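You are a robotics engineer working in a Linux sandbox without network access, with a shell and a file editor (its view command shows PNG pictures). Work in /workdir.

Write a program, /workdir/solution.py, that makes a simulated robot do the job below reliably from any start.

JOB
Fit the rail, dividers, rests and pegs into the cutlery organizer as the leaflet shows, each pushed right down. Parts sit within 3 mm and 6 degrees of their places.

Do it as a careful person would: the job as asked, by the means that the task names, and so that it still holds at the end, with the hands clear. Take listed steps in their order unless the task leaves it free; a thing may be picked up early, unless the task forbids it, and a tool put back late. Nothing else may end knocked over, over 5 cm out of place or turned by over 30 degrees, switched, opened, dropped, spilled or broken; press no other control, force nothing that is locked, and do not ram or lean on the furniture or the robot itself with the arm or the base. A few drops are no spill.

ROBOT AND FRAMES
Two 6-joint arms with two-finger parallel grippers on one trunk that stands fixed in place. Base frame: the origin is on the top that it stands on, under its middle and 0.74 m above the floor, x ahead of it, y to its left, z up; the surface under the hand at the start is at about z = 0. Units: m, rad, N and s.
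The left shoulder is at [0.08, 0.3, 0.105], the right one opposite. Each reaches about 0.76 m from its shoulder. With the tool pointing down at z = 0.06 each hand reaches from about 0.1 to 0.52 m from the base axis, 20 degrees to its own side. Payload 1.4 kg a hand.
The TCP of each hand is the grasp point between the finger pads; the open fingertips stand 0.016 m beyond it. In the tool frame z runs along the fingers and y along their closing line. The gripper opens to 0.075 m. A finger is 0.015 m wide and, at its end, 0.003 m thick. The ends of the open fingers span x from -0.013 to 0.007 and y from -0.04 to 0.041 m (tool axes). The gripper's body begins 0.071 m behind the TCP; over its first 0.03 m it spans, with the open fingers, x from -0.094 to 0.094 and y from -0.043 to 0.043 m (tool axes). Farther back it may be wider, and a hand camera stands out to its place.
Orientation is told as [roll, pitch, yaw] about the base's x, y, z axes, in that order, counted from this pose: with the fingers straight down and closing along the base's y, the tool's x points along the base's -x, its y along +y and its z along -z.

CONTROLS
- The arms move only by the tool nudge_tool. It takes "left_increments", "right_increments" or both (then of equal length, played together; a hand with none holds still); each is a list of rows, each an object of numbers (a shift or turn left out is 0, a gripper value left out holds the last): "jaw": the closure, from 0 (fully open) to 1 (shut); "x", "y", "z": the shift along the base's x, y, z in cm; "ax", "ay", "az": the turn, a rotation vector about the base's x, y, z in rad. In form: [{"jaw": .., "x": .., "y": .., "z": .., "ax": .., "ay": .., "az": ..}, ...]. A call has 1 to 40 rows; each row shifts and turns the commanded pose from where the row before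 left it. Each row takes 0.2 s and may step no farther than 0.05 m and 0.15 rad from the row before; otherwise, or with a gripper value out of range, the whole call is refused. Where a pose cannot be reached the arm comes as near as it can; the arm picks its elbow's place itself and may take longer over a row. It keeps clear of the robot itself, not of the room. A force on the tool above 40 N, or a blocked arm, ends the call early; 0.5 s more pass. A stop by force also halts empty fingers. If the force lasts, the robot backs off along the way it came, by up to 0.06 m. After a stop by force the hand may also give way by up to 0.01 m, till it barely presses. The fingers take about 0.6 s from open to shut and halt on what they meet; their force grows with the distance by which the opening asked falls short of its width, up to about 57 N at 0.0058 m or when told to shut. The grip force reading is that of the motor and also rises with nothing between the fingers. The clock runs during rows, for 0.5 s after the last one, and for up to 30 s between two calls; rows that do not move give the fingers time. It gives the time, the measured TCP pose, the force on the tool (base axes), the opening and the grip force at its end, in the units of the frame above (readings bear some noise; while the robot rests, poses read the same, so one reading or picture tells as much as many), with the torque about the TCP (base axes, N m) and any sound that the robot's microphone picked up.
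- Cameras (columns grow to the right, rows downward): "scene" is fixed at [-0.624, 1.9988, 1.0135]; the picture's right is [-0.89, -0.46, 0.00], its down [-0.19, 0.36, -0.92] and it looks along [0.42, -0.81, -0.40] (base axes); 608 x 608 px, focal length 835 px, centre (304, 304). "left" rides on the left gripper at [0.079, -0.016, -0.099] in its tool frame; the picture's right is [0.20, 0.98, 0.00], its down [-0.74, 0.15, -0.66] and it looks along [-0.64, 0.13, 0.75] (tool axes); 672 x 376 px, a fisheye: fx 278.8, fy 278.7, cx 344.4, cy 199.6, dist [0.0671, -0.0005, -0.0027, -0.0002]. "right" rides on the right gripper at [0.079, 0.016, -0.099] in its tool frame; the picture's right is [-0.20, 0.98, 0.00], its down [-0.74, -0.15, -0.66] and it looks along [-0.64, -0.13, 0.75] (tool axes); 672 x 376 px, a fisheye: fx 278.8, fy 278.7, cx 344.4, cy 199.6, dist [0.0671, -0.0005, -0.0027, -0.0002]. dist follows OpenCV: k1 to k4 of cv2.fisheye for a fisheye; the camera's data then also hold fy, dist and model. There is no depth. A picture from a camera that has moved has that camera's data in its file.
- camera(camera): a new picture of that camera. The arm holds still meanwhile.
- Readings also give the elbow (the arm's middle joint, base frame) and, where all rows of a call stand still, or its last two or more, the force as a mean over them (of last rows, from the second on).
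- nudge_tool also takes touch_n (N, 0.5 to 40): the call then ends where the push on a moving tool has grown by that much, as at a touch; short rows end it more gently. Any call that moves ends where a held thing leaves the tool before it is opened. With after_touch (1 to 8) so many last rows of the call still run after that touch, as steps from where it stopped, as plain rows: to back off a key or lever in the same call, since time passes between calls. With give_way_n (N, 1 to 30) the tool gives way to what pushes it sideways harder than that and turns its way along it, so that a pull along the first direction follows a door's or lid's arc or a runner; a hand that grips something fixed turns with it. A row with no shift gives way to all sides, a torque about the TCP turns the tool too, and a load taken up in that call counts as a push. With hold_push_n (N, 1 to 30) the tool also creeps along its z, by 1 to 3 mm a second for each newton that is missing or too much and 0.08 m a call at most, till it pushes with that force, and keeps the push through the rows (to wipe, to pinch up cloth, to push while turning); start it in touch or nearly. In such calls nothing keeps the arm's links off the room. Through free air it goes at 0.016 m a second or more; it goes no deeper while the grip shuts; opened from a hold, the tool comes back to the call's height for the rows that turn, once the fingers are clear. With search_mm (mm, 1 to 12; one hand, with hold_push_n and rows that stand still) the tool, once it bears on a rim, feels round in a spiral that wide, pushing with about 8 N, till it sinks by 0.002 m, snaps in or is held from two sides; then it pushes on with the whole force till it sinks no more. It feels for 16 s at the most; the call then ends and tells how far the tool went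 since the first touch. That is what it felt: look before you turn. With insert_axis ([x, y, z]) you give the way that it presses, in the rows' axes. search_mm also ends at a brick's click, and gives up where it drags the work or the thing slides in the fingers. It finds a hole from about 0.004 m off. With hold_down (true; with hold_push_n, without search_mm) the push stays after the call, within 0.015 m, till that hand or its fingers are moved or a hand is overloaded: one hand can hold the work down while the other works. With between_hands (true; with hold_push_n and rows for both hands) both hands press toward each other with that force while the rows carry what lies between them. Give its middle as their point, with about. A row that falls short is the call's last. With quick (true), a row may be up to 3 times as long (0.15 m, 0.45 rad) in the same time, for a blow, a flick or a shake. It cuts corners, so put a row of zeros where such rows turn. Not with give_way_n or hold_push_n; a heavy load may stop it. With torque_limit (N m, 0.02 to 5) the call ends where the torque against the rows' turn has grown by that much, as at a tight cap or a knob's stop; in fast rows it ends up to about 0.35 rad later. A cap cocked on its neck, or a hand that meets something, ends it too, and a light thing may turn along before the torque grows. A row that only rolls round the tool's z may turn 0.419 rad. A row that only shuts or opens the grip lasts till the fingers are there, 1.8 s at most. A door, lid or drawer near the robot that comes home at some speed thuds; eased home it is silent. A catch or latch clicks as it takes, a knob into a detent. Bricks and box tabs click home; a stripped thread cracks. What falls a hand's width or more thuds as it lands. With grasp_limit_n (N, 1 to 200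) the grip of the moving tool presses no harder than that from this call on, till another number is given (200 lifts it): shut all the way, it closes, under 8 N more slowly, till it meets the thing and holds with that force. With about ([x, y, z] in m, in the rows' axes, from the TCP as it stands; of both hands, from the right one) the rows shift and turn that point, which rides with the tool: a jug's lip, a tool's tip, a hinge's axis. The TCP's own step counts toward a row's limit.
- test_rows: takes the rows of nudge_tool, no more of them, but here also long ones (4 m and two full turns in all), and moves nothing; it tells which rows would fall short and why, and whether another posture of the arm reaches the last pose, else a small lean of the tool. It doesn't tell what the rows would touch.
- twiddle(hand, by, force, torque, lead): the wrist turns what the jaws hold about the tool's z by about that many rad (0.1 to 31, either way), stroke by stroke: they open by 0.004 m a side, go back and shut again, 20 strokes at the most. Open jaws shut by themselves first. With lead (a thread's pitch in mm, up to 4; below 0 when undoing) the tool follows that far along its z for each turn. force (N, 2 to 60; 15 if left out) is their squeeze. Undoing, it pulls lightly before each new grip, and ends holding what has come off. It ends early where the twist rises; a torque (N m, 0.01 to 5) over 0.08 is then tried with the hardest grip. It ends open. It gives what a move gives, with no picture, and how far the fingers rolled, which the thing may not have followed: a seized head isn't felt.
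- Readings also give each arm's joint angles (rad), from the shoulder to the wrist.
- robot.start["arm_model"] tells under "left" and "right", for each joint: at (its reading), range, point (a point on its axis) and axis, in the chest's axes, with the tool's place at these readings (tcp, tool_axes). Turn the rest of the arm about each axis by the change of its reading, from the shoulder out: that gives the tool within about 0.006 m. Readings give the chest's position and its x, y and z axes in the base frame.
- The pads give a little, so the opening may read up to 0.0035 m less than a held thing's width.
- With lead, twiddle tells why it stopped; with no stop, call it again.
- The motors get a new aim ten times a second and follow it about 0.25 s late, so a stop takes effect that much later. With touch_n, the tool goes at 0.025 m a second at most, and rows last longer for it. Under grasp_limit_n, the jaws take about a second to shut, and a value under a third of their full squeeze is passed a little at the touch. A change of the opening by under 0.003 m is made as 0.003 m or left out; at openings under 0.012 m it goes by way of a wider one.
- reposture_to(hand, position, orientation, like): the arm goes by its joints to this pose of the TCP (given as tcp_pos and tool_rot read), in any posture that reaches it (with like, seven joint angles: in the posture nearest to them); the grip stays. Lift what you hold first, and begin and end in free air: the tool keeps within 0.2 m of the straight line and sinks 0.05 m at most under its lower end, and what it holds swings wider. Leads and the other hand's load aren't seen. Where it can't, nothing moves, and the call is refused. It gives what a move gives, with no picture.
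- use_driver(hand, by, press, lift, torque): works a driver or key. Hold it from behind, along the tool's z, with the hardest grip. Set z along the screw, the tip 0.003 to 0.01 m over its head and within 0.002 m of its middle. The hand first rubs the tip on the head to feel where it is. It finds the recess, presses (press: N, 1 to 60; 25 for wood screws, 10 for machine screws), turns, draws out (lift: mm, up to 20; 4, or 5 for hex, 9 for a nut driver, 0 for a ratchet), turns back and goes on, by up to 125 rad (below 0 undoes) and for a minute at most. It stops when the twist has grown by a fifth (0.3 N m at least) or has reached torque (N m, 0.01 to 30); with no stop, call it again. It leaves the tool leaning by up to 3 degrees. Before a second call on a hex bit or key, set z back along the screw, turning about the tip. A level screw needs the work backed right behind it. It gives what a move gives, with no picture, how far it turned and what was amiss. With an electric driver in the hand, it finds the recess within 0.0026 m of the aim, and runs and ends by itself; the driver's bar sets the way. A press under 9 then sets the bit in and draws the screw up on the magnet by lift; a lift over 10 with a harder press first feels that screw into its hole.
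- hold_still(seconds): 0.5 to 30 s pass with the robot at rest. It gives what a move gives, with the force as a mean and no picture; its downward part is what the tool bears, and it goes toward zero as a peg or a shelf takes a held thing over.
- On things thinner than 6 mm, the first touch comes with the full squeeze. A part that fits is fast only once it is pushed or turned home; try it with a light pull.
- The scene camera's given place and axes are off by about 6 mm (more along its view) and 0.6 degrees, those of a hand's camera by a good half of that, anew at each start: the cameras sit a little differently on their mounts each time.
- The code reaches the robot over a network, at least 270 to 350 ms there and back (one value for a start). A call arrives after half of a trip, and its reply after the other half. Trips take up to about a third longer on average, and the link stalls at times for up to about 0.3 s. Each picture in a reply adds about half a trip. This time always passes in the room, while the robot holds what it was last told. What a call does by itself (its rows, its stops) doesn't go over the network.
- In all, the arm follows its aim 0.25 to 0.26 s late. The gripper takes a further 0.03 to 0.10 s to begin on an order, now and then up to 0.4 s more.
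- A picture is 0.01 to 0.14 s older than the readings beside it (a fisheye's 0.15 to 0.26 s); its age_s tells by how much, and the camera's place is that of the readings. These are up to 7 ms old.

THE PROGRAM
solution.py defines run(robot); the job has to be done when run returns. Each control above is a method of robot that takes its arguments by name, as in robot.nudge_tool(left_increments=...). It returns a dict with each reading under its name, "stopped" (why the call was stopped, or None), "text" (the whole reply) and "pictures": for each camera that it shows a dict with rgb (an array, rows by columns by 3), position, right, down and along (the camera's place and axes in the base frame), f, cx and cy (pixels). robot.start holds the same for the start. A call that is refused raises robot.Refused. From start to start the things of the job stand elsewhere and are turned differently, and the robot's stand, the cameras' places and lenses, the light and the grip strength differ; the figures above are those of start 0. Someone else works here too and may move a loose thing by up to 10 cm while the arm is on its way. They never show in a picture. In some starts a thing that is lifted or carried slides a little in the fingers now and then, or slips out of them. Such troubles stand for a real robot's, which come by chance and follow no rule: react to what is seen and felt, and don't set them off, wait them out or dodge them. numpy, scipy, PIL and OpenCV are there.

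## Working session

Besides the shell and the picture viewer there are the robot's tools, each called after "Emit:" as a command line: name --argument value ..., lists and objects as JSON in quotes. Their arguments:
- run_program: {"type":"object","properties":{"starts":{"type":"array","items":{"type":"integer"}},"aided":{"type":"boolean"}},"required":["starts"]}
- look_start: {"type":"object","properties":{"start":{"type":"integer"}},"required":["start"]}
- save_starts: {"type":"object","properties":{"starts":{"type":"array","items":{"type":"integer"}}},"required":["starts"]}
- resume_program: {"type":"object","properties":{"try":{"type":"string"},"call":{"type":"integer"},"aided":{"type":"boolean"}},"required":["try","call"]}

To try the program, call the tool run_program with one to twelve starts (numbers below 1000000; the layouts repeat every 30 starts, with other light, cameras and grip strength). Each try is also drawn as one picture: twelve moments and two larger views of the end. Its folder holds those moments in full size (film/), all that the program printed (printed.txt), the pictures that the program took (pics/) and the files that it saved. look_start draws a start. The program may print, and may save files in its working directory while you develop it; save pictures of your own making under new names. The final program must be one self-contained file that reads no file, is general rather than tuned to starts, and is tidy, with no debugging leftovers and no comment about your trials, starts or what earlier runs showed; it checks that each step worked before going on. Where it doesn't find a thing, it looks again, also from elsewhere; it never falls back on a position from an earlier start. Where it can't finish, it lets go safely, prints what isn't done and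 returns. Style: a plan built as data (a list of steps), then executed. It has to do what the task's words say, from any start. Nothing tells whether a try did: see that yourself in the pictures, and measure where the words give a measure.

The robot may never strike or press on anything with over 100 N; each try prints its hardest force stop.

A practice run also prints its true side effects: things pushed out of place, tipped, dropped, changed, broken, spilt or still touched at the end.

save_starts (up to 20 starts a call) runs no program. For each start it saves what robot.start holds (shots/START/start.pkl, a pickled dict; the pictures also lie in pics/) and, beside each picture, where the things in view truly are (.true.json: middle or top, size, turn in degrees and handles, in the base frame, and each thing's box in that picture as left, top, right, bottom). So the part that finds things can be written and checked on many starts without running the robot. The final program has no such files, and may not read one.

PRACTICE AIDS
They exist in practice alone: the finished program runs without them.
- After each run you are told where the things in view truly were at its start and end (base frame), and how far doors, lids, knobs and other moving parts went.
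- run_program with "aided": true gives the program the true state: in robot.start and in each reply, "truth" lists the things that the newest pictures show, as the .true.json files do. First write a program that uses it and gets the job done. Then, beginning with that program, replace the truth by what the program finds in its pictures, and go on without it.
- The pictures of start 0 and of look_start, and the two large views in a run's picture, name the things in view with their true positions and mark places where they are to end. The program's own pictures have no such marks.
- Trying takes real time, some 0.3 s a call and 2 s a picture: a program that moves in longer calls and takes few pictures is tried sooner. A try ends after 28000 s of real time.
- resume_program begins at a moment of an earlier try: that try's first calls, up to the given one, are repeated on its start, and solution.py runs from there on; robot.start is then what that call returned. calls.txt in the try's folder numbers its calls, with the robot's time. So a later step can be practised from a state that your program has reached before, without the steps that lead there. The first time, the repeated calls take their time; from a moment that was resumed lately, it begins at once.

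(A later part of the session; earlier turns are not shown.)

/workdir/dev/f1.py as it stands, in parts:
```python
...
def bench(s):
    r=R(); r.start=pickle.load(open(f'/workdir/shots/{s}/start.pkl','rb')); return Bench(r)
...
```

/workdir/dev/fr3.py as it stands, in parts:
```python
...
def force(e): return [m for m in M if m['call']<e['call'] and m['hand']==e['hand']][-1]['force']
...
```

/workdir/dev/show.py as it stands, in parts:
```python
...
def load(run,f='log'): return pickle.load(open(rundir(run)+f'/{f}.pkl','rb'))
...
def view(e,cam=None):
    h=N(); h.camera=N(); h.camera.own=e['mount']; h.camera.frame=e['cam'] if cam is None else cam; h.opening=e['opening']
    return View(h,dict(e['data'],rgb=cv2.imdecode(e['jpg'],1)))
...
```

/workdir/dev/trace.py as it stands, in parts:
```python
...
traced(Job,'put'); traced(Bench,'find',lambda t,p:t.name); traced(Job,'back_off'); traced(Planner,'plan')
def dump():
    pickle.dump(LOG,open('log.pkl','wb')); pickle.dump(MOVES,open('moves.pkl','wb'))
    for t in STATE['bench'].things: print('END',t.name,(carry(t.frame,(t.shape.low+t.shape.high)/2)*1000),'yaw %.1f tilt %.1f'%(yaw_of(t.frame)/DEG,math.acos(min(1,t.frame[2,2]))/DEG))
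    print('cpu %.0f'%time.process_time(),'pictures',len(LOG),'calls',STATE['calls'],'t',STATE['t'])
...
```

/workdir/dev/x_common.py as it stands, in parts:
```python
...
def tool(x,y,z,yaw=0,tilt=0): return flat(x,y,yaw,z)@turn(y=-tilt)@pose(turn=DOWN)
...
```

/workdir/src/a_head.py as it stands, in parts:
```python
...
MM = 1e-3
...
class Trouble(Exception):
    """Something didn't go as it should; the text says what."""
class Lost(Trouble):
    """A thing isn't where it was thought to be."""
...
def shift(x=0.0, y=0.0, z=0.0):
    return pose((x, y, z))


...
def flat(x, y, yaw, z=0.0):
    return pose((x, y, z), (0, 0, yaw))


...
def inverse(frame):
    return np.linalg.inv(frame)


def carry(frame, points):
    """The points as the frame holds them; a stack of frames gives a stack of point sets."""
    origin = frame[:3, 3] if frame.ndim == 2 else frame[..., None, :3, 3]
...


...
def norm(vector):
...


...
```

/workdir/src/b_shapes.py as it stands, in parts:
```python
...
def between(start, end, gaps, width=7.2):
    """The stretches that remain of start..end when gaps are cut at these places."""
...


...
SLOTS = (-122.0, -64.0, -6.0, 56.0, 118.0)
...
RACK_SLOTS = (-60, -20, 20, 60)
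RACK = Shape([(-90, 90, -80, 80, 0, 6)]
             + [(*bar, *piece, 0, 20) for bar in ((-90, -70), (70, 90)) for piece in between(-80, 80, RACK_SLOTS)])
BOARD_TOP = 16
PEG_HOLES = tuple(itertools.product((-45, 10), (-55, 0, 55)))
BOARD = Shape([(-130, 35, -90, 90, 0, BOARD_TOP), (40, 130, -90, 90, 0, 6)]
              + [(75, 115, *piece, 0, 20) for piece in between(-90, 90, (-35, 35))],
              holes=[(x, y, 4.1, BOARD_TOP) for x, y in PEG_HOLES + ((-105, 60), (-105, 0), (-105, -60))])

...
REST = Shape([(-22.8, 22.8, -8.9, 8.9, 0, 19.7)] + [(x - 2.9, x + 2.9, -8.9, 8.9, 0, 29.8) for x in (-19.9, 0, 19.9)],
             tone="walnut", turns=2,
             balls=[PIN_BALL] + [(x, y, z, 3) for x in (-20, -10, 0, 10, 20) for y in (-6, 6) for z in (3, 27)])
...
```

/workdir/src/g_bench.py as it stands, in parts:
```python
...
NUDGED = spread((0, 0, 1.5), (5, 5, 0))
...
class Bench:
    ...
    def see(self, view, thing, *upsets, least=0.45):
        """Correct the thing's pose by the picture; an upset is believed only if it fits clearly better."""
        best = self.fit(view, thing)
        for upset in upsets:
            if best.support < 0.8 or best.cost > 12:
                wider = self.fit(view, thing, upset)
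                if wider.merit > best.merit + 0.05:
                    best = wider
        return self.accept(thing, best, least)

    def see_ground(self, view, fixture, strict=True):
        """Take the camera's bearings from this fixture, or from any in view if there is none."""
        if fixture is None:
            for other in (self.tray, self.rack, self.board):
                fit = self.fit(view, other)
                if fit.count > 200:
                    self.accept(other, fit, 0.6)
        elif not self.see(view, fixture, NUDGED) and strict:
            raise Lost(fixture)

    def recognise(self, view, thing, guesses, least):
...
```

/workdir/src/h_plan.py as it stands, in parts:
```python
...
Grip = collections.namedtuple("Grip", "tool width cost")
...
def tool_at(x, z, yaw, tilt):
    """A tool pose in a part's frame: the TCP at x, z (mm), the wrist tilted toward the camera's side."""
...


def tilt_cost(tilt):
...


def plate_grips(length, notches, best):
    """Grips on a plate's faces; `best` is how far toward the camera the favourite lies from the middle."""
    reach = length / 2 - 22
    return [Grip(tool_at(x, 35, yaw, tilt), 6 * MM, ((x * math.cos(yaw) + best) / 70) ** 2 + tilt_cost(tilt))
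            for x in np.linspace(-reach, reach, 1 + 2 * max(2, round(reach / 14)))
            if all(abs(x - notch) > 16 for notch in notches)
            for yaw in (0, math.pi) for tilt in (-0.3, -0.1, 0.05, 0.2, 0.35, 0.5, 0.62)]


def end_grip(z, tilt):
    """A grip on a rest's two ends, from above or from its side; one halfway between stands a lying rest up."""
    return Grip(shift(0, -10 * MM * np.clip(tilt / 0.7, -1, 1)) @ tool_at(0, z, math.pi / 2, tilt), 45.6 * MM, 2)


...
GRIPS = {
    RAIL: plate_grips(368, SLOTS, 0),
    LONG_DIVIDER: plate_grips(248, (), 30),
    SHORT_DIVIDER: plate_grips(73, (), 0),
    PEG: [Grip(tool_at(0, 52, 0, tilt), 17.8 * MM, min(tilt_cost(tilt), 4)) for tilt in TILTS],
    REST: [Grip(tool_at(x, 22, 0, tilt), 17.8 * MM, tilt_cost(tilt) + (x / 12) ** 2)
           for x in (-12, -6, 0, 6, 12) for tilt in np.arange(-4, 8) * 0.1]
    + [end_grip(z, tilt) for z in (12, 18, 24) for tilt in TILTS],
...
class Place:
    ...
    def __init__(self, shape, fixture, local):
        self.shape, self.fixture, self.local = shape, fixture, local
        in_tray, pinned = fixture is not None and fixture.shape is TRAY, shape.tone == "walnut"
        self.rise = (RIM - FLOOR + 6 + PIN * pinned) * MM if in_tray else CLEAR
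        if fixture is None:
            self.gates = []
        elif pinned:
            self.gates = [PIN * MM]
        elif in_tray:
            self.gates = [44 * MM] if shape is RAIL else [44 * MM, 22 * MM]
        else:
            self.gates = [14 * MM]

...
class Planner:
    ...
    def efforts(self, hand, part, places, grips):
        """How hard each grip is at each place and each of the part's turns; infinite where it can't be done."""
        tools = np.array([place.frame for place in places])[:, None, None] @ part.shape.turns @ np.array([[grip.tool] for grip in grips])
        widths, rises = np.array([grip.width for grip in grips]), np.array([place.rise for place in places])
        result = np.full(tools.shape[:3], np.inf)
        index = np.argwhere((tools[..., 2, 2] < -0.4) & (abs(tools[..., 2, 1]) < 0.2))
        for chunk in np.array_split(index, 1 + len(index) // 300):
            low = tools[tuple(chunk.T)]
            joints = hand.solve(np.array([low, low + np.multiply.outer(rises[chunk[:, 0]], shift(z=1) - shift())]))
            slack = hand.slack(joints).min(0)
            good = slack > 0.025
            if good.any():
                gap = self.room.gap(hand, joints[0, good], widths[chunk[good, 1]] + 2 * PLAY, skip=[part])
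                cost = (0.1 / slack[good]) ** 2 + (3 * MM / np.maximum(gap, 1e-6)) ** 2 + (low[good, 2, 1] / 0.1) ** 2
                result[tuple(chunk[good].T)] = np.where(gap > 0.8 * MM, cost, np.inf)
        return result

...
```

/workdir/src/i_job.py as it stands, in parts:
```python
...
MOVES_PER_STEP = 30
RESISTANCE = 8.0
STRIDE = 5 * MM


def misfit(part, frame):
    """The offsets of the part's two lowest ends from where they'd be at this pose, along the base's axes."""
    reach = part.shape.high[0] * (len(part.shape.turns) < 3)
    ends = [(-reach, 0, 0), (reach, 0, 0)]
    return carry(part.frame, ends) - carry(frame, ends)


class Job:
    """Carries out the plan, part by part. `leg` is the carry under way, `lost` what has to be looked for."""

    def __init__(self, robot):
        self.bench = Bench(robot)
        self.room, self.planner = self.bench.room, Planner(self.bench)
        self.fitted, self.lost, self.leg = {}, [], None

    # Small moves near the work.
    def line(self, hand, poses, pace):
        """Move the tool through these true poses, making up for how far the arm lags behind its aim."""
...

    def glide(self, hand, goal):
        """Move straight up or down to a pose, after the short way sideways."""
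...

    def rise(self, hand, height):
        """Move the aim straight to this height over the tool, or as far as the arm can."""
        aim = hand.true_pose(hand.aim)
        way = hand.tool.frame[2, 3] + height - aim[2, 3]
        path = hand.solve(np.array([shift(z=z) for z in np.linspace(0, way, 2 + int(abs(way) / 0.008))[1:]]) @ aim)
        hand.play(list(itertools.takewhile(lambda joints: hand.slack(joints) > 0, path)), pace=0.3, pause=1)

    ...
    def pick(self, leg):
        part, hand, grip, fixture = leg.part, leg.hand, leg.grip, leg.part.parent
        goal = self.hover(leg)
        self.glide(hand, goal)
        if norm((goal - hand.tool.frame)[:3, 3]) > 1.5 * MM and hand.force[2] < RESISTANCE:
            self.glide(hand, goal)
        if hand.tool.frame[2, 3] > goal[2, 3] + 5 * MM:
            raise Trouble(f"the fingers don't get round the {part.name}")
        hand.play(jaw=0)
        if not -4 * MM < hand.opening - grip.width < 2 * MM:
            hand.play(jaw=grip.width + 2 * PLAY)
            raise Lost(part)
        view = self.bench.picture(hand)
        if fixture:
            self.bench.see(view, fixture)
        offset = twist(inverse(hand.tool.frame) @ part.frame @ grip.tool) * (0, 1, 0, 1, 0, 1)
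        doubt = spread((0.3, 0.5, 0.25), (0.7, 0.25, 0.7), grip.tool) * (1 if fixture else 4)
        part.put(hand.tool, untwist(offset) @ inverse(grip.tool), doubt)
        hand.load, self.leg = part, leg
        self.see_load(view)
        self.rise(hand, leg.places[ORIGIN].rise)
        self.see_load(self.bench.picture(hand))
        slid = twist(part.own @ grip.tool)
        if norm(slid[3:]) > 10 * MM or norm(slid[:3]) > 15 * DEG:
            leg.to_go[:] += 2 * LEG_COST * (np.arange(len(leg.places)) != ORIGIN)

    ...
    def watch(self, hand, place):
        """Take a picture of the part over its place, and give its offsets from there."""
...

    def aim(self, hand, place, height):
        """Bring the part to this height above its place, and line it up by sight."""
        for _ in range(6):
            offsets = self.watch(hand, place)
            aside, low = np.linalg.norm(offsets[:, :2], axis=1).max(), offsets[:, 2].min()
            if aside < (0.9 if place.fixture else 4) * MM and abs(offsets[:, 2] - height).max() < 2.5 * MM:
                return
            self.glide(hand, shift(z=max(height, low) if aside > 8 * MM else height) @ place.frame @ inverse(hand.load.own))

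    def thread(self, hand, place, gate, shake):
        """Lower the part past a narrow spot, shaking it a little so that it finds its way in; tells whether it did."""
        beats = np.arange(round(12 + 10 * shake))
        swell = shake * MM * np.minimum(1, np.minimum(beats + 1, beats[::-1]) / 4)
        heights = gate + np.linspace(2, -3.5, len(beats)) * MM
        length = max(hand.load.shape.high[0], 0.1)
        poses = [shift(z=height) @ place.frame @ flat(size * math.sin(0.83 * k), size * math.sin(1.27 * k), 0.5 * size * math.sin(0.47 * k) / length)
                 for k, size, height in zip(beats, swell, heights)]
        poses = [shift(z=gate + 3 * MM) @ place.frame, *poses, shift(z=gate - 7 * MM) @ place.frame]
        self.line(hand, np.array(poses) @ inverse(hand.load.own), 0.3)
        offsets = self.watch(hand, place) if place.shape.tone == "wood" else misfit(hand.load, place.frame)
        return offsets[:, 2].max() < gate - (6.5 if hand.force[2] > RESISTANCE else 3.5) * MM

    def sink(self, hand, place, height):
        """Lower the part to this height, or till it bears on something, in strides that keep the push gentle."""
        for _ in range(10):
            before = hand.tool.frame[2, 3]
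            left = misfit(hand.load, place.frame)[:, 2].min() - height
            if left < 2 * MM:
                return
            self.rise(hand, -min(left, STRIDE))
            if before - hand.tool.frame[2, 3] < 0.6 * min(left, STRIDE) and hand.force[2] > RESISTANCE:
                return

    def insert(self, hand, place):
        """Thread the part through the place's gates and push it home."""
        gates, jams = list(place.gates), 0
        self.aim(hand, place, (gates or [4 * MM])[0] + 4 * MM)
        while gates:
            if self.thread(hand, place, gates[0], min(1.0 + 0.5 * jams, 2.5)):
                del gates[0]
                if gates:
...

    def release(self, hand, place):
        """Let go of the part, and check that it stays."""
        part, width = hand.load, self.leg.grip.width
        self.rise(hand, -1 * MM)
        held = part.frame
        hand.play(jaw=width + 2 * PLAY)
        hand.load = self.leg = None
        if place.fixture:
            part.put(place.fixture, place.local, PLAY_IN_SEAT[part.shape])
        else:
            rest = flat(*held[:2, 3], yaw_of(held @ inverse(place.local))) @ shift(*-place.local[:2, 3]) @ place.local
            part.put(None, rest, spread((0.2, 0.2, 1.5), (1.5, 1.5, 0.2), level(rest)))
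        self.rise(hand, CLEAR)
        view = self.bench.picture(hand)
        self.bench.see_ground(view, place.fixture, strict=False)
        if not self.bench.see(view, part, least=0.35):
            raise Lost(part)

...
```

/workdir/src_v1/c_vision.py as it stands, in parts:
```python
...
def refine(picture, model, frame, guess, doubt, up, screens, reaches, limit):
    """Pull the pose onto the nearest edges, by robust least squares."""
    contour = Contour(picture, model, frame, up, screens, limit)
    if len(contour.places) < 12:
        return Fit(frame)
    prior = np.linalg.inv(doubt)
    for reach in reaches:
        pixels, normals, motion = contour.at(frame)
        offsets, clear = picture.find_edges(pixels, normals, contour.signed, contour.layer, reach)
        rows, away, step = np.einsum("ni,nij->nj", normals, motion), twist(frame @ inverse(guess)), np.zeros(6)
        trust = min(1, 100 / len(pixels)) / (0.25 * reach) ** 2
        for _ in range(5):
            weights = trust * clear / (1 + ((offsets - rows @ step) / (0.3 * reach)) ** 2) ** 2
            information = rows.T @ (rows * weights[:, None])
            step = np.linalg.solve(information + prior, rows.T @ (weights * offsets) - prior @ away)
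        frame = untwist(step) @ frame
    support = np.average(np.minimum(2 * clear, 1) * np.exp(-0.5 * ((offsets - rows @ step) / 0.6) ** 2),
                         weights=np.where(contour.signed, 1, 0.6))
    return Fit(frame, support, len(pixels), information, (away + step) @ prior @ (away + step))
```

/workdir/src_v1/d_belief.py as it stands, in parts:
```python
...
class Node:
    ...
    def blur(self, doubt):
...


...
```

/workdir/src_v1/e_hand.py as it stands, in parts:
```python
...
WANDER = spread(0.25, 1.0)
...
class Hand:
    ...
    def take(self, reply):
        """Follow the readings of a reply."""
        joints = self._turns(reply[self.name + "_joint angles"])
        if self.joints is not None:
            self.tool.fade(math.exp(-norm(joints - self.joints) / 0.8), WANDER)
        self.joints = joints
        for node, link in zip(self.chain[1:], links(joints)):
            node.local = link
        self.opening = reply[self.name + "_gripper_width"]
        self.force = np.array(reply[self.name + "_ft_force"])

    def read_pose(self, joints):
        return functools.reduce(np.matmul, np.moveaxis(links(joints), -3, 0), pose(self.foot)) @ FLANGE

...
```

```bash
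cd /workdir; cat > dev/ed.py <<'E'
def sub(f,a,b,n=1):
    f='/workdir/'+f; s=open(f).read(); assert a in s,(f,a); open(f,'w').write(s.replace(a,b,n))
def span(f,a,b,new):
    f='/workdir/'+f; s=open(f).read(); i=s.index(a); j=s.index(b,i+1) if b else len(s); open(f,'w').write(s[:i]+new+s[j:])
E
cd dev; python3 - <<'E'
from ed import *
f='src/b_shapes.py'
sub(f,"[(*bar, *piece, 0, 20) for bar in ((-90, -70), (70, 90)) for piece in between(-80, 80, RACK_SLOTS)])","[(*bar, *piece, 0, 20.8) for bar in ((-90, -70), (70, 90)) for piece in between(-80, 80, RACK_SLOTS, 9.5)])")
sub(f,"BOARD_TOP = 16","BOARD_TOP = 15.7")
sub(f,"[(75, 115, *piece, 0, 20) for piece in between(-90, 90, (-35, 35))]","[(75, 115, *piece, 0, 20.7) for piece in between(-90, 90, (-35, 35), 9.7)]")
sub(f,"(x, y, 4.1, BOARD_TOP)","(x, y, 4.6, BOARD_TOP)")
f='src/c_vision.py'
sub(f,'''    support = np.average(np.minimum(2 * clear, 1) * np.exp(-0.5 * ((offsets - rows @ step) / 0.6) ** 2),''',
'''    tolerance = np.hypot(0.55, 0.2 * MM * np.linalg.norm(rows[:, 3:], axis=1))
    support = np.average(np.minimum(2 * clear, 1) * np.exp(-0.5 * ((offsets - rows @ step) / tolerance) ** 2),''')
f='src/e_hand.py'
sub(f,'''        self.force = np.array(reply[self.name + "_ft_force"])
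''','''        self.force = np.array(reply[self.name + "_ft_force"])
        if norm(self.force) > 8:
            self.tool.blur(WANDER * (norm(self.force) / 12) ** 2)
''')
f='src/g_bench.py'
sub(f,"if wider.merit > best.merit + 0.05:","if wider.merit > best.merit + 0.05 and wider.count > 50:")
sub(f,'''        elif not self.see(view, fixture, NUDGED) and strict:
            raise Lost(fixture)
''','''        elif not self.see(view, fixture, NUDGED):
            view.hand.tool.blur(30 * WANDER)
            if not self.see(view, fixture, 4 * NUDGED) and strict:
                raise Lost(fixture)
''')
f='src/h_plan.py'
span(f,"def plate_grips","def end_grip",'''def plate_grips(length, notches):
    """Grips on a plate's faces; the camera should have an end or a notch in view, to tell if the plate slides."""
    def cost(x, ahead):
        marked = any(15 < (mark - x) * ahead < 70 for mark in (-length / 2, *notches, length / 2))
        return (x / 80) ** 2 + 5 * (not marked)

    reach = length / 2 - 22
    return [Grip(tool_at(x, 35, yaw, tilt), 6 * MM, cost(x, -math.cos(yaw)) + tilt_cost(tilt))
            for x in np.linspace(-reach, reach, 1 + 2 * max(2, round(reach / 14)))
            if all(abs(x - notch) > 16 for notch in notches)
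            for yaw in (0, math.pi) for tilt in (-0.3, -0.1, 0.05, 0.2, 0.35, 0.5, 0.62)]


''')
sub(f,"plate_grips(368, SLOTS, 0)","plate_grips(368, SLOTS)"); sub(f,"plate_grips(248, (), 30)","plate_grips(248, ())"); sub(f,"plate_grips(73, (), 0)","plate_grips(73, ())")
sub(f,'''    REST: [Grip(tool_at(x, 22, 0, tilt), 17.8 * MM, tilt_cost(tilt) + (x / 12) ** 2)
           for x in (-12, -6, 0, 6, 12) for tilt in np.arange(-4, 8) * 0.1]''','''    REST: [Grip(tool_at(x, z, 0, tilt), 17.8 * MM, tilt_cost(tilt) + (x / 12) ** 2 + (z - 23) / 8)
           for x in (-12, -6, 0, 6, 12) for z in (23, 27) for tilt in np.arange(-4, 8) * 0.1]''')
sub(f,"(3 * MM / np.maximum(gap, 1e-6)) ** 2","(7 * MM / (abs(gap) + 2 * MM)) ** 2")
sub(f,"self.gates = [14 * MM]","self.gates = [15 * MM]")
f='src/i_job.py'
sub(f,"RESISTANCE = 8.0\nSTRIDE = 5 * MM","RESISTANCE = 7.0\nSTRIDE = 3 * MM")
sub(f,'''    def rise(self''','''    def settle(self, hand, goal, tolerance):
        """Glide to a pose and correct by the readings, till the load or the tool is this near or meets something."""
        points = carry(hand.load.own, ends_of(hand.load.shape)) if hand.load else np.zeros((1, 3))
        for _ in range(5):
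            self.glide(hand, goal)
            offsets = (carry(hand.tool.frame, points) - carry(goal, points)) * (1, 1, 0.5)
            if np.linalg.norm(offsets, axis=1).max() < tolerance or norm(hand.force) > RESISTANCE:
                return

    def rise(self''')
span(f,"def misfit","class Job",'''def ends_of(shape):
    """The two ends of a part's lower edge; for a round part, the middle of its foot twice."""
    reach = shape.high[0] * (len(shape.turns) < 3)
    return np.array([(-reach, 0, 0), (reach, 0, 0)])


def misfit(part, frame):
    """The offsets of the part's ends from where they'd be at this pose, along the base's axes."""
    return carry(part.frame, ends_of(part.shape)) - carry(frame, ends_of(part.shape))


''')
sub(f,'''        self.glide(hand, goal)
        if norm((goal - hand.tool.frame)[:3, 3]) > 1.5 * MM and hand.force[2] < RESISTANCE:
            self.glide(hand, goal)
''','''        self.settle(hand, goal, 1 * MM)
''')
span(f,"    def aim(self","    def release(",'''    def aim(self, hand, place, height):
        """Bring the part to this height above its place, and line it up by sight."""
        for _ in range(5):
            offsets = self.watch(hand, place)
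            aside, low = np.linalg.norm(offsets[:, :2], axis=1).max(), offsets[:, 2].min()
            goal = shift(z=max(height, low) if aside > 8 * MM else height) @ place.frame @ inverse(hand.load.own)
            away = max(aside, 0.4 * abs(offsets[:, 2] - height).max())
            if away > 0.8 * MM:
                self.settle(hand, goal, 0.8 * MM)
            if away < (2.5 if place.fixture else 6) * MM:
                return

    def thread(self, hand, place, gate, shake):
        """Lower the part past a narrow spot, shaking it a little so that it finds its way in; tells whether it did."""
        part, beats = hand.load, np.arange(round(14 + 10 * shake))
        swell = shake * MM * np.minimum(1, np.minimum(beats + 1, beats[::-1]) / 4)
        waves = swell[:, None] * np.sin(np.outer(beats, (0.83, 1.27, 0.47)) + self.bench.random.uniform(0, 2 * math.pi, 3))
        heights = gate + np.linspace(2.5, -2.5, len(beats)) * MM
        lever = 2 * max(part.shape.high[0], 0.1)
        poses = [place.frame @ flat(x, y, sway / lever, z) for (x, y, sway), z in zip(waves, heights)]
        self.line(hand, np.array(poses) @ inverse(part.own), 0.3)
        self.sink(hand, place, gate - 13 * MM)
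        if misfit(part, place.frame)[:, 2].min() > gate - 7 * MM:
            return False
        return place.shape.tone == "walnut" or self.watch(hand, place)[:, 2].max() < gate - 6 * MM

    def sink(self, hand, place, height):
        """Lower the part to this height, or till it bears on something, in strides that keep the push gentle."""
        for _ in range(20):
            if misfit(hand.load, place.frame)[:, 2].min() < height + STRIDE / 2 or hand.force[2] > RESISTANCE:
                return
            self.rise(hand, -STRIDE)

    def insert(self, hand, place):
        """Thread the part through the place's gates and push it home."""
        gates, jams = list(place.gates), 0
        self.aim(hand, place, (gates or [4 * MM])[0] + 4 * MM)
        while gates:
            self.sink(hand, place, gates[0] + 4 * MM)
            if self.thread(hand, place, gates[0], min(1.0 + 0.4 * jams, 2.5)):
                del gates[0]
                continue
            jams += 1
            if jams == 8:
                raise Trouble(f"the {hand.load.name} won't go in")
            gates = gates if jams % 3 else list(place.gates)
            self.rise(hand, (gates[0] + 5 * MM if jams % 3 else place.rise) - misfit(hand.load, place.frame)[:, 2].min())
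            self.aim(hand, place, gates[0] + 4 * MM)
        self.sink(hand, place, -12 * MM)
        for _ in range(4):
            if hand.force[2] > RESISTANCE / 2:
                self.rise(hand, 0.3 * MM)
        if self.watch(hand, place)[:, 2].max() > (2.5 if place.fixture else 6) * MM:
            raise Trouble(f"the {hand.load.name} won't go right down")

''')
sub(f,"        self.rise(hand, -1 * MM)\n","")
sub('dev/trace.py',"def dump():",'''_back=Job.back_off
def back(s):
    STATE['troubles']=STATE.get('troubles',0)+1
    if STATE['troubles']>LIMIT: raise RuntimeError('development limit')
    _back(s)
Job.back_off=back; LIMIT=8
def dump():''')
E
cat > p1.py <<'E'
from lib import *
def setup(s):
    class R: start=pickle.load(open(f'/workdir/shots/{s}/start.pkl','rb'))
    job=Job(R); b=job.bench
    T={}
    for f in glob.glob(f'/workdir/shots/{s}/pics/*.true.json'):
        j=json.load(open(f))
        for t in (j if isinstance(j,list) else j['things']): T[t['name'],tuple(t['centre'])]=t
    return job,list(T.values())
if __name__=='__main__': print(setup(0)[1][:2])
E
python3 p1.py; cat layouts.py; git -C /workdir status 2>/dev/null | head -1; ls /workdir/src_v1 /workdir
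```

```text
[{'name': 'cutlery organizer', 'centre': [0.303, 0.211, 0.03], 'size': [0.382, 0.262, 0.059], 'yaw': -73.0, 'tilt': 0, 'foot_top_z': [0.0, 0.059], 'box': [4, -88, 657, 171]}, {'name': 'cross rail', 'centre': [0.36, 0.58, 0.028], 'size': [0.368, 0.006, 0.044], 'yaw': 0.0, 'tilt': 0, 'foot_top_z': [0.006, 0.05], 'box': [497, 13, 684, 275]}]
import json,glob,pickle,numpy as np
def layout(s):
    T=[]
    for f in glob.glob(f'/workdir/shots/{s}/pics/*.true.json'):
        for t in json.load(open(f))['things']:
            if not any(u['name']==t['name'] and u['centre']==t['centre'] for u in T): T.append(t)
    by=lambda n:[t for t in T if t['name']==n]
    if by('cross rail'): c=by('cross rail')[0]['centre']; x0,y0=c[0]-0.055,c[1]-0.38
    else: c=by('long divider')[0]['centre']; x0=c[0]; y0=None
    return dict(x0=x0,y0=y0,tray=by('cutlery organizer')[0],rests=by('cutlery rest'),other=[t for t in T if t['name'] not in('cross rail','long divider','short divider','dish peg','cutlery rest','cutlery organizer')])
if __name__=='__main__':
  for s in range(30):
    L=layout(s); t=L['tray']; a=np.radians(t['yaw']); far=t['centre'][0]+0.191*abs(np.cos(a))+0.131*abs(np.sin(a))
    print(s,'%.3f %.2f'%(L['x0'],L['y0']),t['centre'][:2],t['yaw'],'far %.3f'%far,[(o['name'][:7],o['centre'][:2],o['yaw']) for o in L['other']],'|',[(*r['centre'],r['yaw'],r['tilt']) for r in L['rests']])
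/workdir:
__pycache__
dev
pics
runs
shots
solution.py
src
src_v1
start0

/workdir/src_v1:
a_head.py
b_shapes.py
c_vision.py
d_belief.py
e_hand.py
f_room.py
g_bench.py
h_plan.py
i_job.py
```

```bash
cd /workdir; wc -l src/*.py dev/*.py; cat src/a_head.py src/b_shapes.py
```

```text
   130 src/a_head.py
   177 src/b_shapes.py
   222 src/c_vision.py
    74 src/d_belief.py
   155 src/e_hand.py
   118 src/f_room.py
   343 src/g_bench.py
   179 src/h_plan.py
   269 src/i_job.py
    35 dev/cal1.py
    58 dev/cal2.py
     6 dev/cal3.py
     4 dev/ed.py
    48 dev/edge.py
    79 dev/ex_base.py
    16 dev/f1.py
     9 dev/fing1.py
    19 dev/fing2.py
     8 dev/fr1.py
    14 dev/fr2.py
    18 dev/fr3.py
    58 dev/geo1.py
    45 dev/geo2.py
    32 dev/geo3.py
    23 dev/geo4.py
    13 dev/geo5.py
    27 dev/geo6.py
    43 dev/geo7.py
    26 dev/geo8.py
    27 dev/geo9.py
    40 dev/kin0.py
    14 dev/layouts.py
    64 dev/lib.py
    13 dev/mont.py
    10 dev/p1.py
    13 dev/plot.py
    22 dev/q.py
    31 dev/show.py
    16 dev/t1.py
    17 dev/t2.py
    82 dev/trace.py
    39 dev/view.py
    26 dev/x1.py
    27 dev/x2.py
    24 dev/x3.py
    15 dev/x4.py
    70 dev/x_common.py
  2798 total
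"""Assemble the cutlery organizer: rail, dividers, rests and pegs, in the leaflet's order.

The arm's readings are some millimetres and degrees off, so every part is placed by
sight: the hand camera fits solid models of the things to their edges, and those fits
also calibrate the arms as the work goes on. Lengths are in metres, angles in radians.
"""
import collections
import contextlib
import functools
import itertools
import math

import cv2
import numpy as np

MM = 1e-3
DEG = math.pi / 180
HANDS = ("left", "right")
UP = np.array([0.0, 0.0, 1.0])


class Trouble(Exception):
    """Something didn't go as it should; the text says what."""


class Lost(Trouble):
    """A thing isn't where it was thought to be."""

    def __init__(self, thing):
        super().__init__(f"the {thing.name} isn't where it was")
        self.thing = thing


# ---------------------------------------------------------------- poses

def rotation(vector):
    return cv2.Rodrigues(np.asarray(vector, float))[0]


def rotvec(matrix):
    axis = np.array([matrix[2, 1] - matrix[1, 2], matrix[0, 2] - matrix[2, 0], matrix[1, 0] - matrix[0, 1]]) / 2
    sine, cosine = np.linalg.norm(axis), (np.trace(matrix[:3, :3]) - 1) / 2
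    if cosine < -0.99:
        return cv2.Rodrigues(np.array(matrix[:3, :3]))[0].ravel()
    return axis if sine < 1e-9 else axis * math.atan2(sine, cosine) / sine


def pose(position=(0, 0, 0), turn=(0, 0, 0)):
    result = np.eye(4)
    result[:3, :3] = rotation(turn) if np.ndim(turn) == 1 else turn
    result[:3, 3] = position
    return result


def shift(x=0.0, y=0.0, z=0.0):
    return pose((x, y, z))


def turn(x=0.0, y=0.0, z=0.0):
    return pose(turn=(x, y, z))


def flat(x, y, yaw, z=0.0):
    return pose((x, y, z), (0, 0, yaw))


def yaw_of(frame):
    return math.atan2(frame[1, 0], frame[0, 0])


def inverse(frame):
    return np.linalg.inv(frame)


def carry(frame, points):
    """The points as the frame holds them; a stack of frames gives a stack of point sets."""
    origin = frame[:3, 3] if frame.ndim == 2 else frame[..., None, :3, 3]
    return np.asarray(points) @ frame[..., :3, :3].swapaxes(-1, -2) + origin


def twist(frame):
    """A small pose as six numbers: rotation vector, then shift."""
    return np.concatenate([rotvec(frame), frame[:3, 3]])


def untwist(numbers):
    return pose(numbers[3:], numbers[:3])


def skew(vector):
    x, y, z = vector
    return np.array([[0, -z, y], [z, 0, -x], [-y, x, 0]])


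def adjoint(frame):
    result = np.zeros((6, 6))
    result[:3, :3] = result[3:, 3:] = frame[:3, :3]
    result[3:, :3] = skew(frame[:3, 3]) @ frame[:3, :3]
    return result


def spread(degrees, millimetres, axes=np.eye(4)):
    """Covariance of a twist whose turns and shifts along these axes have the given deviations."""
    root = adjoint(axes) * np.concatenate([np.broadcast_to(degrees, 3) * DEG, np.broadcast_to(millimetres, 3) * MM])
    return root @ root.T


def level(frame):
    """The base's axes as seen from the frame."""
    return pose(turn=frame[:3, :3].T)


def unit(vectors):
    return vectors / np.maximum(np.linalg.norm(vectors, axis=-1, keepdims=True), 1e-12)


def norm(vector):
    return float(np.linalg.norm(vector))


def wrap(angle):
    return (angle + math.pi) % (2 * math.pi) - math.pi


def along(corners, spacing):
    """Evenly spaced points on a line through the corners; the first three numbers of each are its place."""
    corners = np.array(corners, float)
    marks = np.cumsum(np.linalg.norm(np.diff(corners[:, :3], axis=0, prepend=corners[:1, :3]), axis=1))
    stops = np.linspace(0, marks[-1], math.ceil(marks[-1] / spacing) + 1)
    return np.stack([np.interp(stops, marks, column) for column in corners.T], 1)

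# ---------------------------------------------------------------- shapes

class Shape:
    """A solid of boxes, upright rods and drilled holes, given in mm in its own frame.

    A box is (x0, x1, y0, y1, z0, z1), a rod (x, y, radius, z0, z1), a hole (x, y, radius, z).
    `tone` names the picture channel in which the solid stands out. A part that is carried has
    `balls` (x, y, z, radius) that outline it, and looks the same at each of `turns` turns about z.
    """

    def __init__(self, boxes=(), rods=(), holes=(), tone="wood", balls=(), turns=1):
        self.boxes = np.array(boxes, float).reshape(-1, 3, 2) * MM
        self.rods = np.array(rods, float).reshape(-1, 5) * MM
        self.holes = np.array(holes, float).reshape(-1, 4) * MM
        self.balls = np.array(balls, float).reshape(-1, 4) * MM
        self.tone, self.turns = tone, np.array([turn(z=2 * math.pi * k / turns) for k in range(turns)])
        staves = [[(x - r * a, x + r * a), (y - r * b, y + r * b), (z0, z1)]
                  for x, y, r, z0, z1 in self.rods for a, b in ((0.92, 0.38), (0.7, 0.7), (0.38, 0.92))]
        self.solids = np.concatenate([self.boxes, np.reshape(staves, (-1, 3, 2))])
        self.low, self.high = self.solids[:, :, 0].min(0), self.solids[:, :, 1].max(0)
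        self.corners = np.array(list(itertools.product(*zip(self.low, self.high))))
        self.edges = self._box_edges()

    def contains(self, points):
        inside = (points[:, None] > self.solids[:, :, 0]) & (points[:, None] < self.solids[:, :, 1])
        return inside.all(2).any(1)

    def _box_edges(self):
        """Points on the outer edges: place, direction, the two faces' normals and the spacing."""
        axes, found = np.eye(3), [np.zeros((0, 13))]
        for box, axis, ends in itertools.product(self.boxes, range(3), itertools.product((0, 1), repeat=2)):
            length = box[axis, 1] - box[axis, 0]
            count = max(1, round(length / (1.5 * MM)))
            across = [k for k in range(3) if k != axis]
            points = np.zeros((count, 3))
            points[:, axis] = box[axis, 0] + (np.arange(count) + 0.5) * length / count
            points[:, across] = box[across, ends]
            first, second = (axes[k] * (2 * end - 1) for k, end in zip(across, ends))
            for way in (first + second, first - second, second - first):
                points = points[~self.contains(points + 0.2 * MM * way)]
            tail = np.concatenate([axes[axis], first, second, [length / count]])
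            found.append(np.hstack([points, np.tile(tail, (len(points), 1))]))
        return np.vstack(found)

    def outline(self, eye, up):
        """Edge points that face `eye`: place, step along the edge, and the way to its brighter side."""
        edges = [self.edges]
        angles = np.arange(32) * math.pi / 16
        ring = np.stack([np.cos(angles), np.sin(angles), 0 * angles], 1)
        tangent = np.cross(UP, ring)
        for x, y, radius, z0, z1 in self.rods:
            for z, end in ((z0, -1), (z1, 1)):
                edges.append(np.hstack([(x, y, z) + radius * ring, tangent, ring,
                                        np.tile([0, 0, end, radius * math.pi / 16], (32, 1))]))
        places, ways, first, second, steps = np.split(np.vstack(edges), [3, 6, 9, 12], axis=1)
        sight = unit(eye - places)
        facing = np.stack([(sight * first).sum(1), (sight * second).sum(1)], 1)
        faces_up = np.stack([first @ up, second @ up], 1) > 0.7
        seen = facing > 0.03
        lit = seen & faces_up if self.tone == "wood" else seen & ~seen[:, ::-1]
        bright = -(lit[:, :1] * second + lit[:, 1:] * first)
        keep = seen.any(1) & ((places @ up > self.lowest(up) + 1 * MM) | (self.tone != "wood"))
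        parts = [(places[keep], (ways * steps)[keep], bright[keep])]
        for x, y, radius, z0, z1 in self.rods:
            offset = eye[:2] - (x, y)
            if norm(offset) > 1.5 * radius:
                heights = np.arange(z0 + MM, z1, 1.5 * MM)
                for side in (-1, 1):
                    angle = math.atan2(offset[1], offset[0]) + side * math.acos(radius / norm(offset))
                    out = np.tile([math.cos(angle), math.sin(angle), 0], (len(heights), 1))
                    parts.append(((x, y, 0) + radius * out + heights[:, None] * UP, 0 * out + 1.5 * MM * UP, -out))
        for x, y, radius, z in self.holes:
            parts.append(((x, y, z) + radius * ring, tangent * radius * math.pi / 6, ring))
        return [np.vstack(column) for column in zip(*parts)]

    def lowest(self, up):
        return np.minimum(self.low * up, self.high * up).sum()

    def hides(self, points, eye):
        """Which of the points this solid hides from the eye."""
        hidden = crosses(points, eye, np.stack([self.low, self.high], 1)[None])
        hidden[hidden] = crosses(points[hidden], eye, self.solids)
        return hidden

    def distance(self, points, limit):
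        """How far the points are from this solid; a rough figure where that is over the limit."""
        result = np.linalg.norm(points - np.clip(points, self.low, self.high), axis=-1)
        near = result < limit
        close = points[near][:, None]
        outside = close - np.clip(close, self.solids[:, :, 0], self.solids[:, :, 1])
        result[near] = np.sqrt(np.einsum("nbk,nbk->nb", outside, outside).min(1))
        return result


class Fingertips:
    """The outline of the two open fingers, as the hand's camera sees it, in the tool frame."""

    tone = "dark"

    def __init__(self, corners, opening):
        corners = np.array(corners, float) * MM + (0, opening / 2, 0)
        places = np.concatenate([np.linspace(a, b, 20, endpoint=False) + (b - a) / 40 for a, b in zip(corners, corners[1:])])
        steps = np.repeat(np.diff(corners, axis=0) / 20, 20, axis=0)
        inward = unit(corners[[0, -1]].mean(0) - places)
        self.parts = [np.vstack([part, part * (1, -1, 1)]) for part in (places, steps, inward)]

    def outline(self, eye, up):
        return self.parts

    def hides(self, points, eye):
        return np.zeros(len(points), bool)


def crosses(points, eye, boxes):
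    """Whether the line from each point to the eye passes through one of the boxes."""
    sight = eye - points
    sight = 1 / np.where(abs(sight) < 1e-9, 1e-9, sight)
    enter, leave = np.zeros((len(points), len(boxes))), 1.0
    for k in range(3):
        a = (boxes[:, k, 0] + 0.25 * MM - points[:, k, None]) * sight[:, k, None]
        b = (boxes[:, k, 1] - 0.25 * MM - points[:, k, None]) * sight[:, k, None]
        enter, leave = np.maximum(enter, np.minimum(a, b)), np.minimum(leave, np.maximum(a, b))
    return (enter < leave).any(1)


def between(start, end, gaps, width=7.2):
    """The stretches that remain of start..end when gaps are cut at these places."""
    marks = [start] + [gap + side * width / 2 for gap in gaps for side in (-1, 1)] + [end]
    return list(zip(marks[::2], marks[1::2]))


def plate(length, notches, open_upward):
    """A plate along x, 6 mm thick and 44 mm high, with its origin in the middle of its lower edge."""
    whole, cut = ((0, 22), (22, 44)) if open_upward else ((22, 44), (0, 22))
    end = length / 2
    return Shape([(-end, end, -3, 3, *whole)] + [(*piece, -3, 3, *cut) for piece in between(-end, end, notches)],
                 balls=along([(3 - end, 0, 41, 3), (3 - end, 0, 3, 3), (end - 3, 0, 3, 3), (end - 3, 0, 41, 3)], 7))


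# The tray's frame is that of the leaflet's view from above: x to the right, y toward the rail.
FLOOR, RIM, RAIL_Y = 15.2, 59.0, 62.0
SLOTS = (-122.0, -64.0, -6.0, 56.0, 118.0)
GRID = {(row, column): (22.5 + 44 * column, 35.5 - 44 * row) for row in range(4) for column in range(4)}
REST_HOLES = ((-152.5, 10.0), (-93.0, 10.0), (-35.0, 10.0))
TRAY = Shape(
    [(-191, 191, -131, 131, 0, FLOOR), (-191, 191, 125.2, 131, 0, RIM), (-191, 191, -131, -125.2, 0, RIM),
     (-191, -185.5, -131, 131, 0, RIM), (185.5, 191, -131, 131, 0, RIM)]
    + [(*piece, 120.2, 125.2, 0, RIM) for piece in between(-185.5, 185.5, SLOTS)]
    + [(*piece, -125.2, -120.2, 0, RIM) for piece in between(-185.5, 185.5, SLOTS[:3])]
    + [(*wall, *piece, 0, RIM) for wall in ((-185.5, -180.3), (180.3, 185.5))
       for piece in between(-125.2, 125.2, [RAIL_Y])],
    holes=[(x, y, 4.1, FLOOR) for x, y in (*GRID.values(), *REST_HOLES)])

# The rack that holds the long plates, and the board with the holder of the short ones.
RACK_SLOTS = (-60, -20, 20, 60)
RACK = Shape([(-90, 90, -80, 80, 0, 6)]
             + [(*bar, *piece, 0, 20.8) for bar in ((-90, -70), (70, 90)) for piece in between(-80, 80, RACK_SLOTS, 9.5)])
BOARD_TOP = 15.7
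PEG_HOLES = tuple(itertools.product((-45, 10), (-55, 0, 55)))
BOARD = Shape([(-130, 35, -90, 90, 0, BOARD_TOP), (40, 130, -90, 90, 0, 6)]
              + [(75, 115, *piece, 0, 20.7) for piece in between(-90, 90, (-35, 35), 9.7)],
              holes=[(x, y, 4.6, BOARD_TOP) for x, y in PEG_HOLES + ((-105, 60), (-105, 0), (-105, -60))])

# Pegs and rests have their origin where the pin leaves the body.
PIN = 10
RAIL = plate(368, SLOTS, True)
LONG_DIVIDER = plate(248, [RAIL_Y], False)
SHORT_DIVIDER = plate(73, [-25.5], False)
PIN_BALL = (0, 0, 3 - PIN, 3)
PEG = Shape(rods=[(0, 0, 8.9, 0, 61.7), (0, 0, 7, 1, 65.8)], tone="walnut", turns=24,
            balls=[PIN_BALL] + [(0, 0, z, 9) for z in range(4, 62, 8)])
REST = Shape([(-22.8, 22.8, -8.9, 8.9, 0, 19.7)] + [(x - 2.9, x + 2.9, -8.9, 8.9, 0, 29.8) for x in (-19.9, 0, 19.9)],
             tone="walnut", turns=2,
             balls=[PIN_BALL] + [(x, y, z, 3) for x in (-20, -10, 0, 10, 20) for y in (-6, 6) for z in (3, 27)])
FINGERTIPS = Fingertips([(7, 10.8, -20), (7, 7.3, -11.6), (6.6, 2.8, 15.8), (6.6, 0, 15.8), (-4.4, 0, 15.8),
                         (-18.5, 0.45, 2), (-30.6, 0.45, -16)], 75.1 * MM)
```

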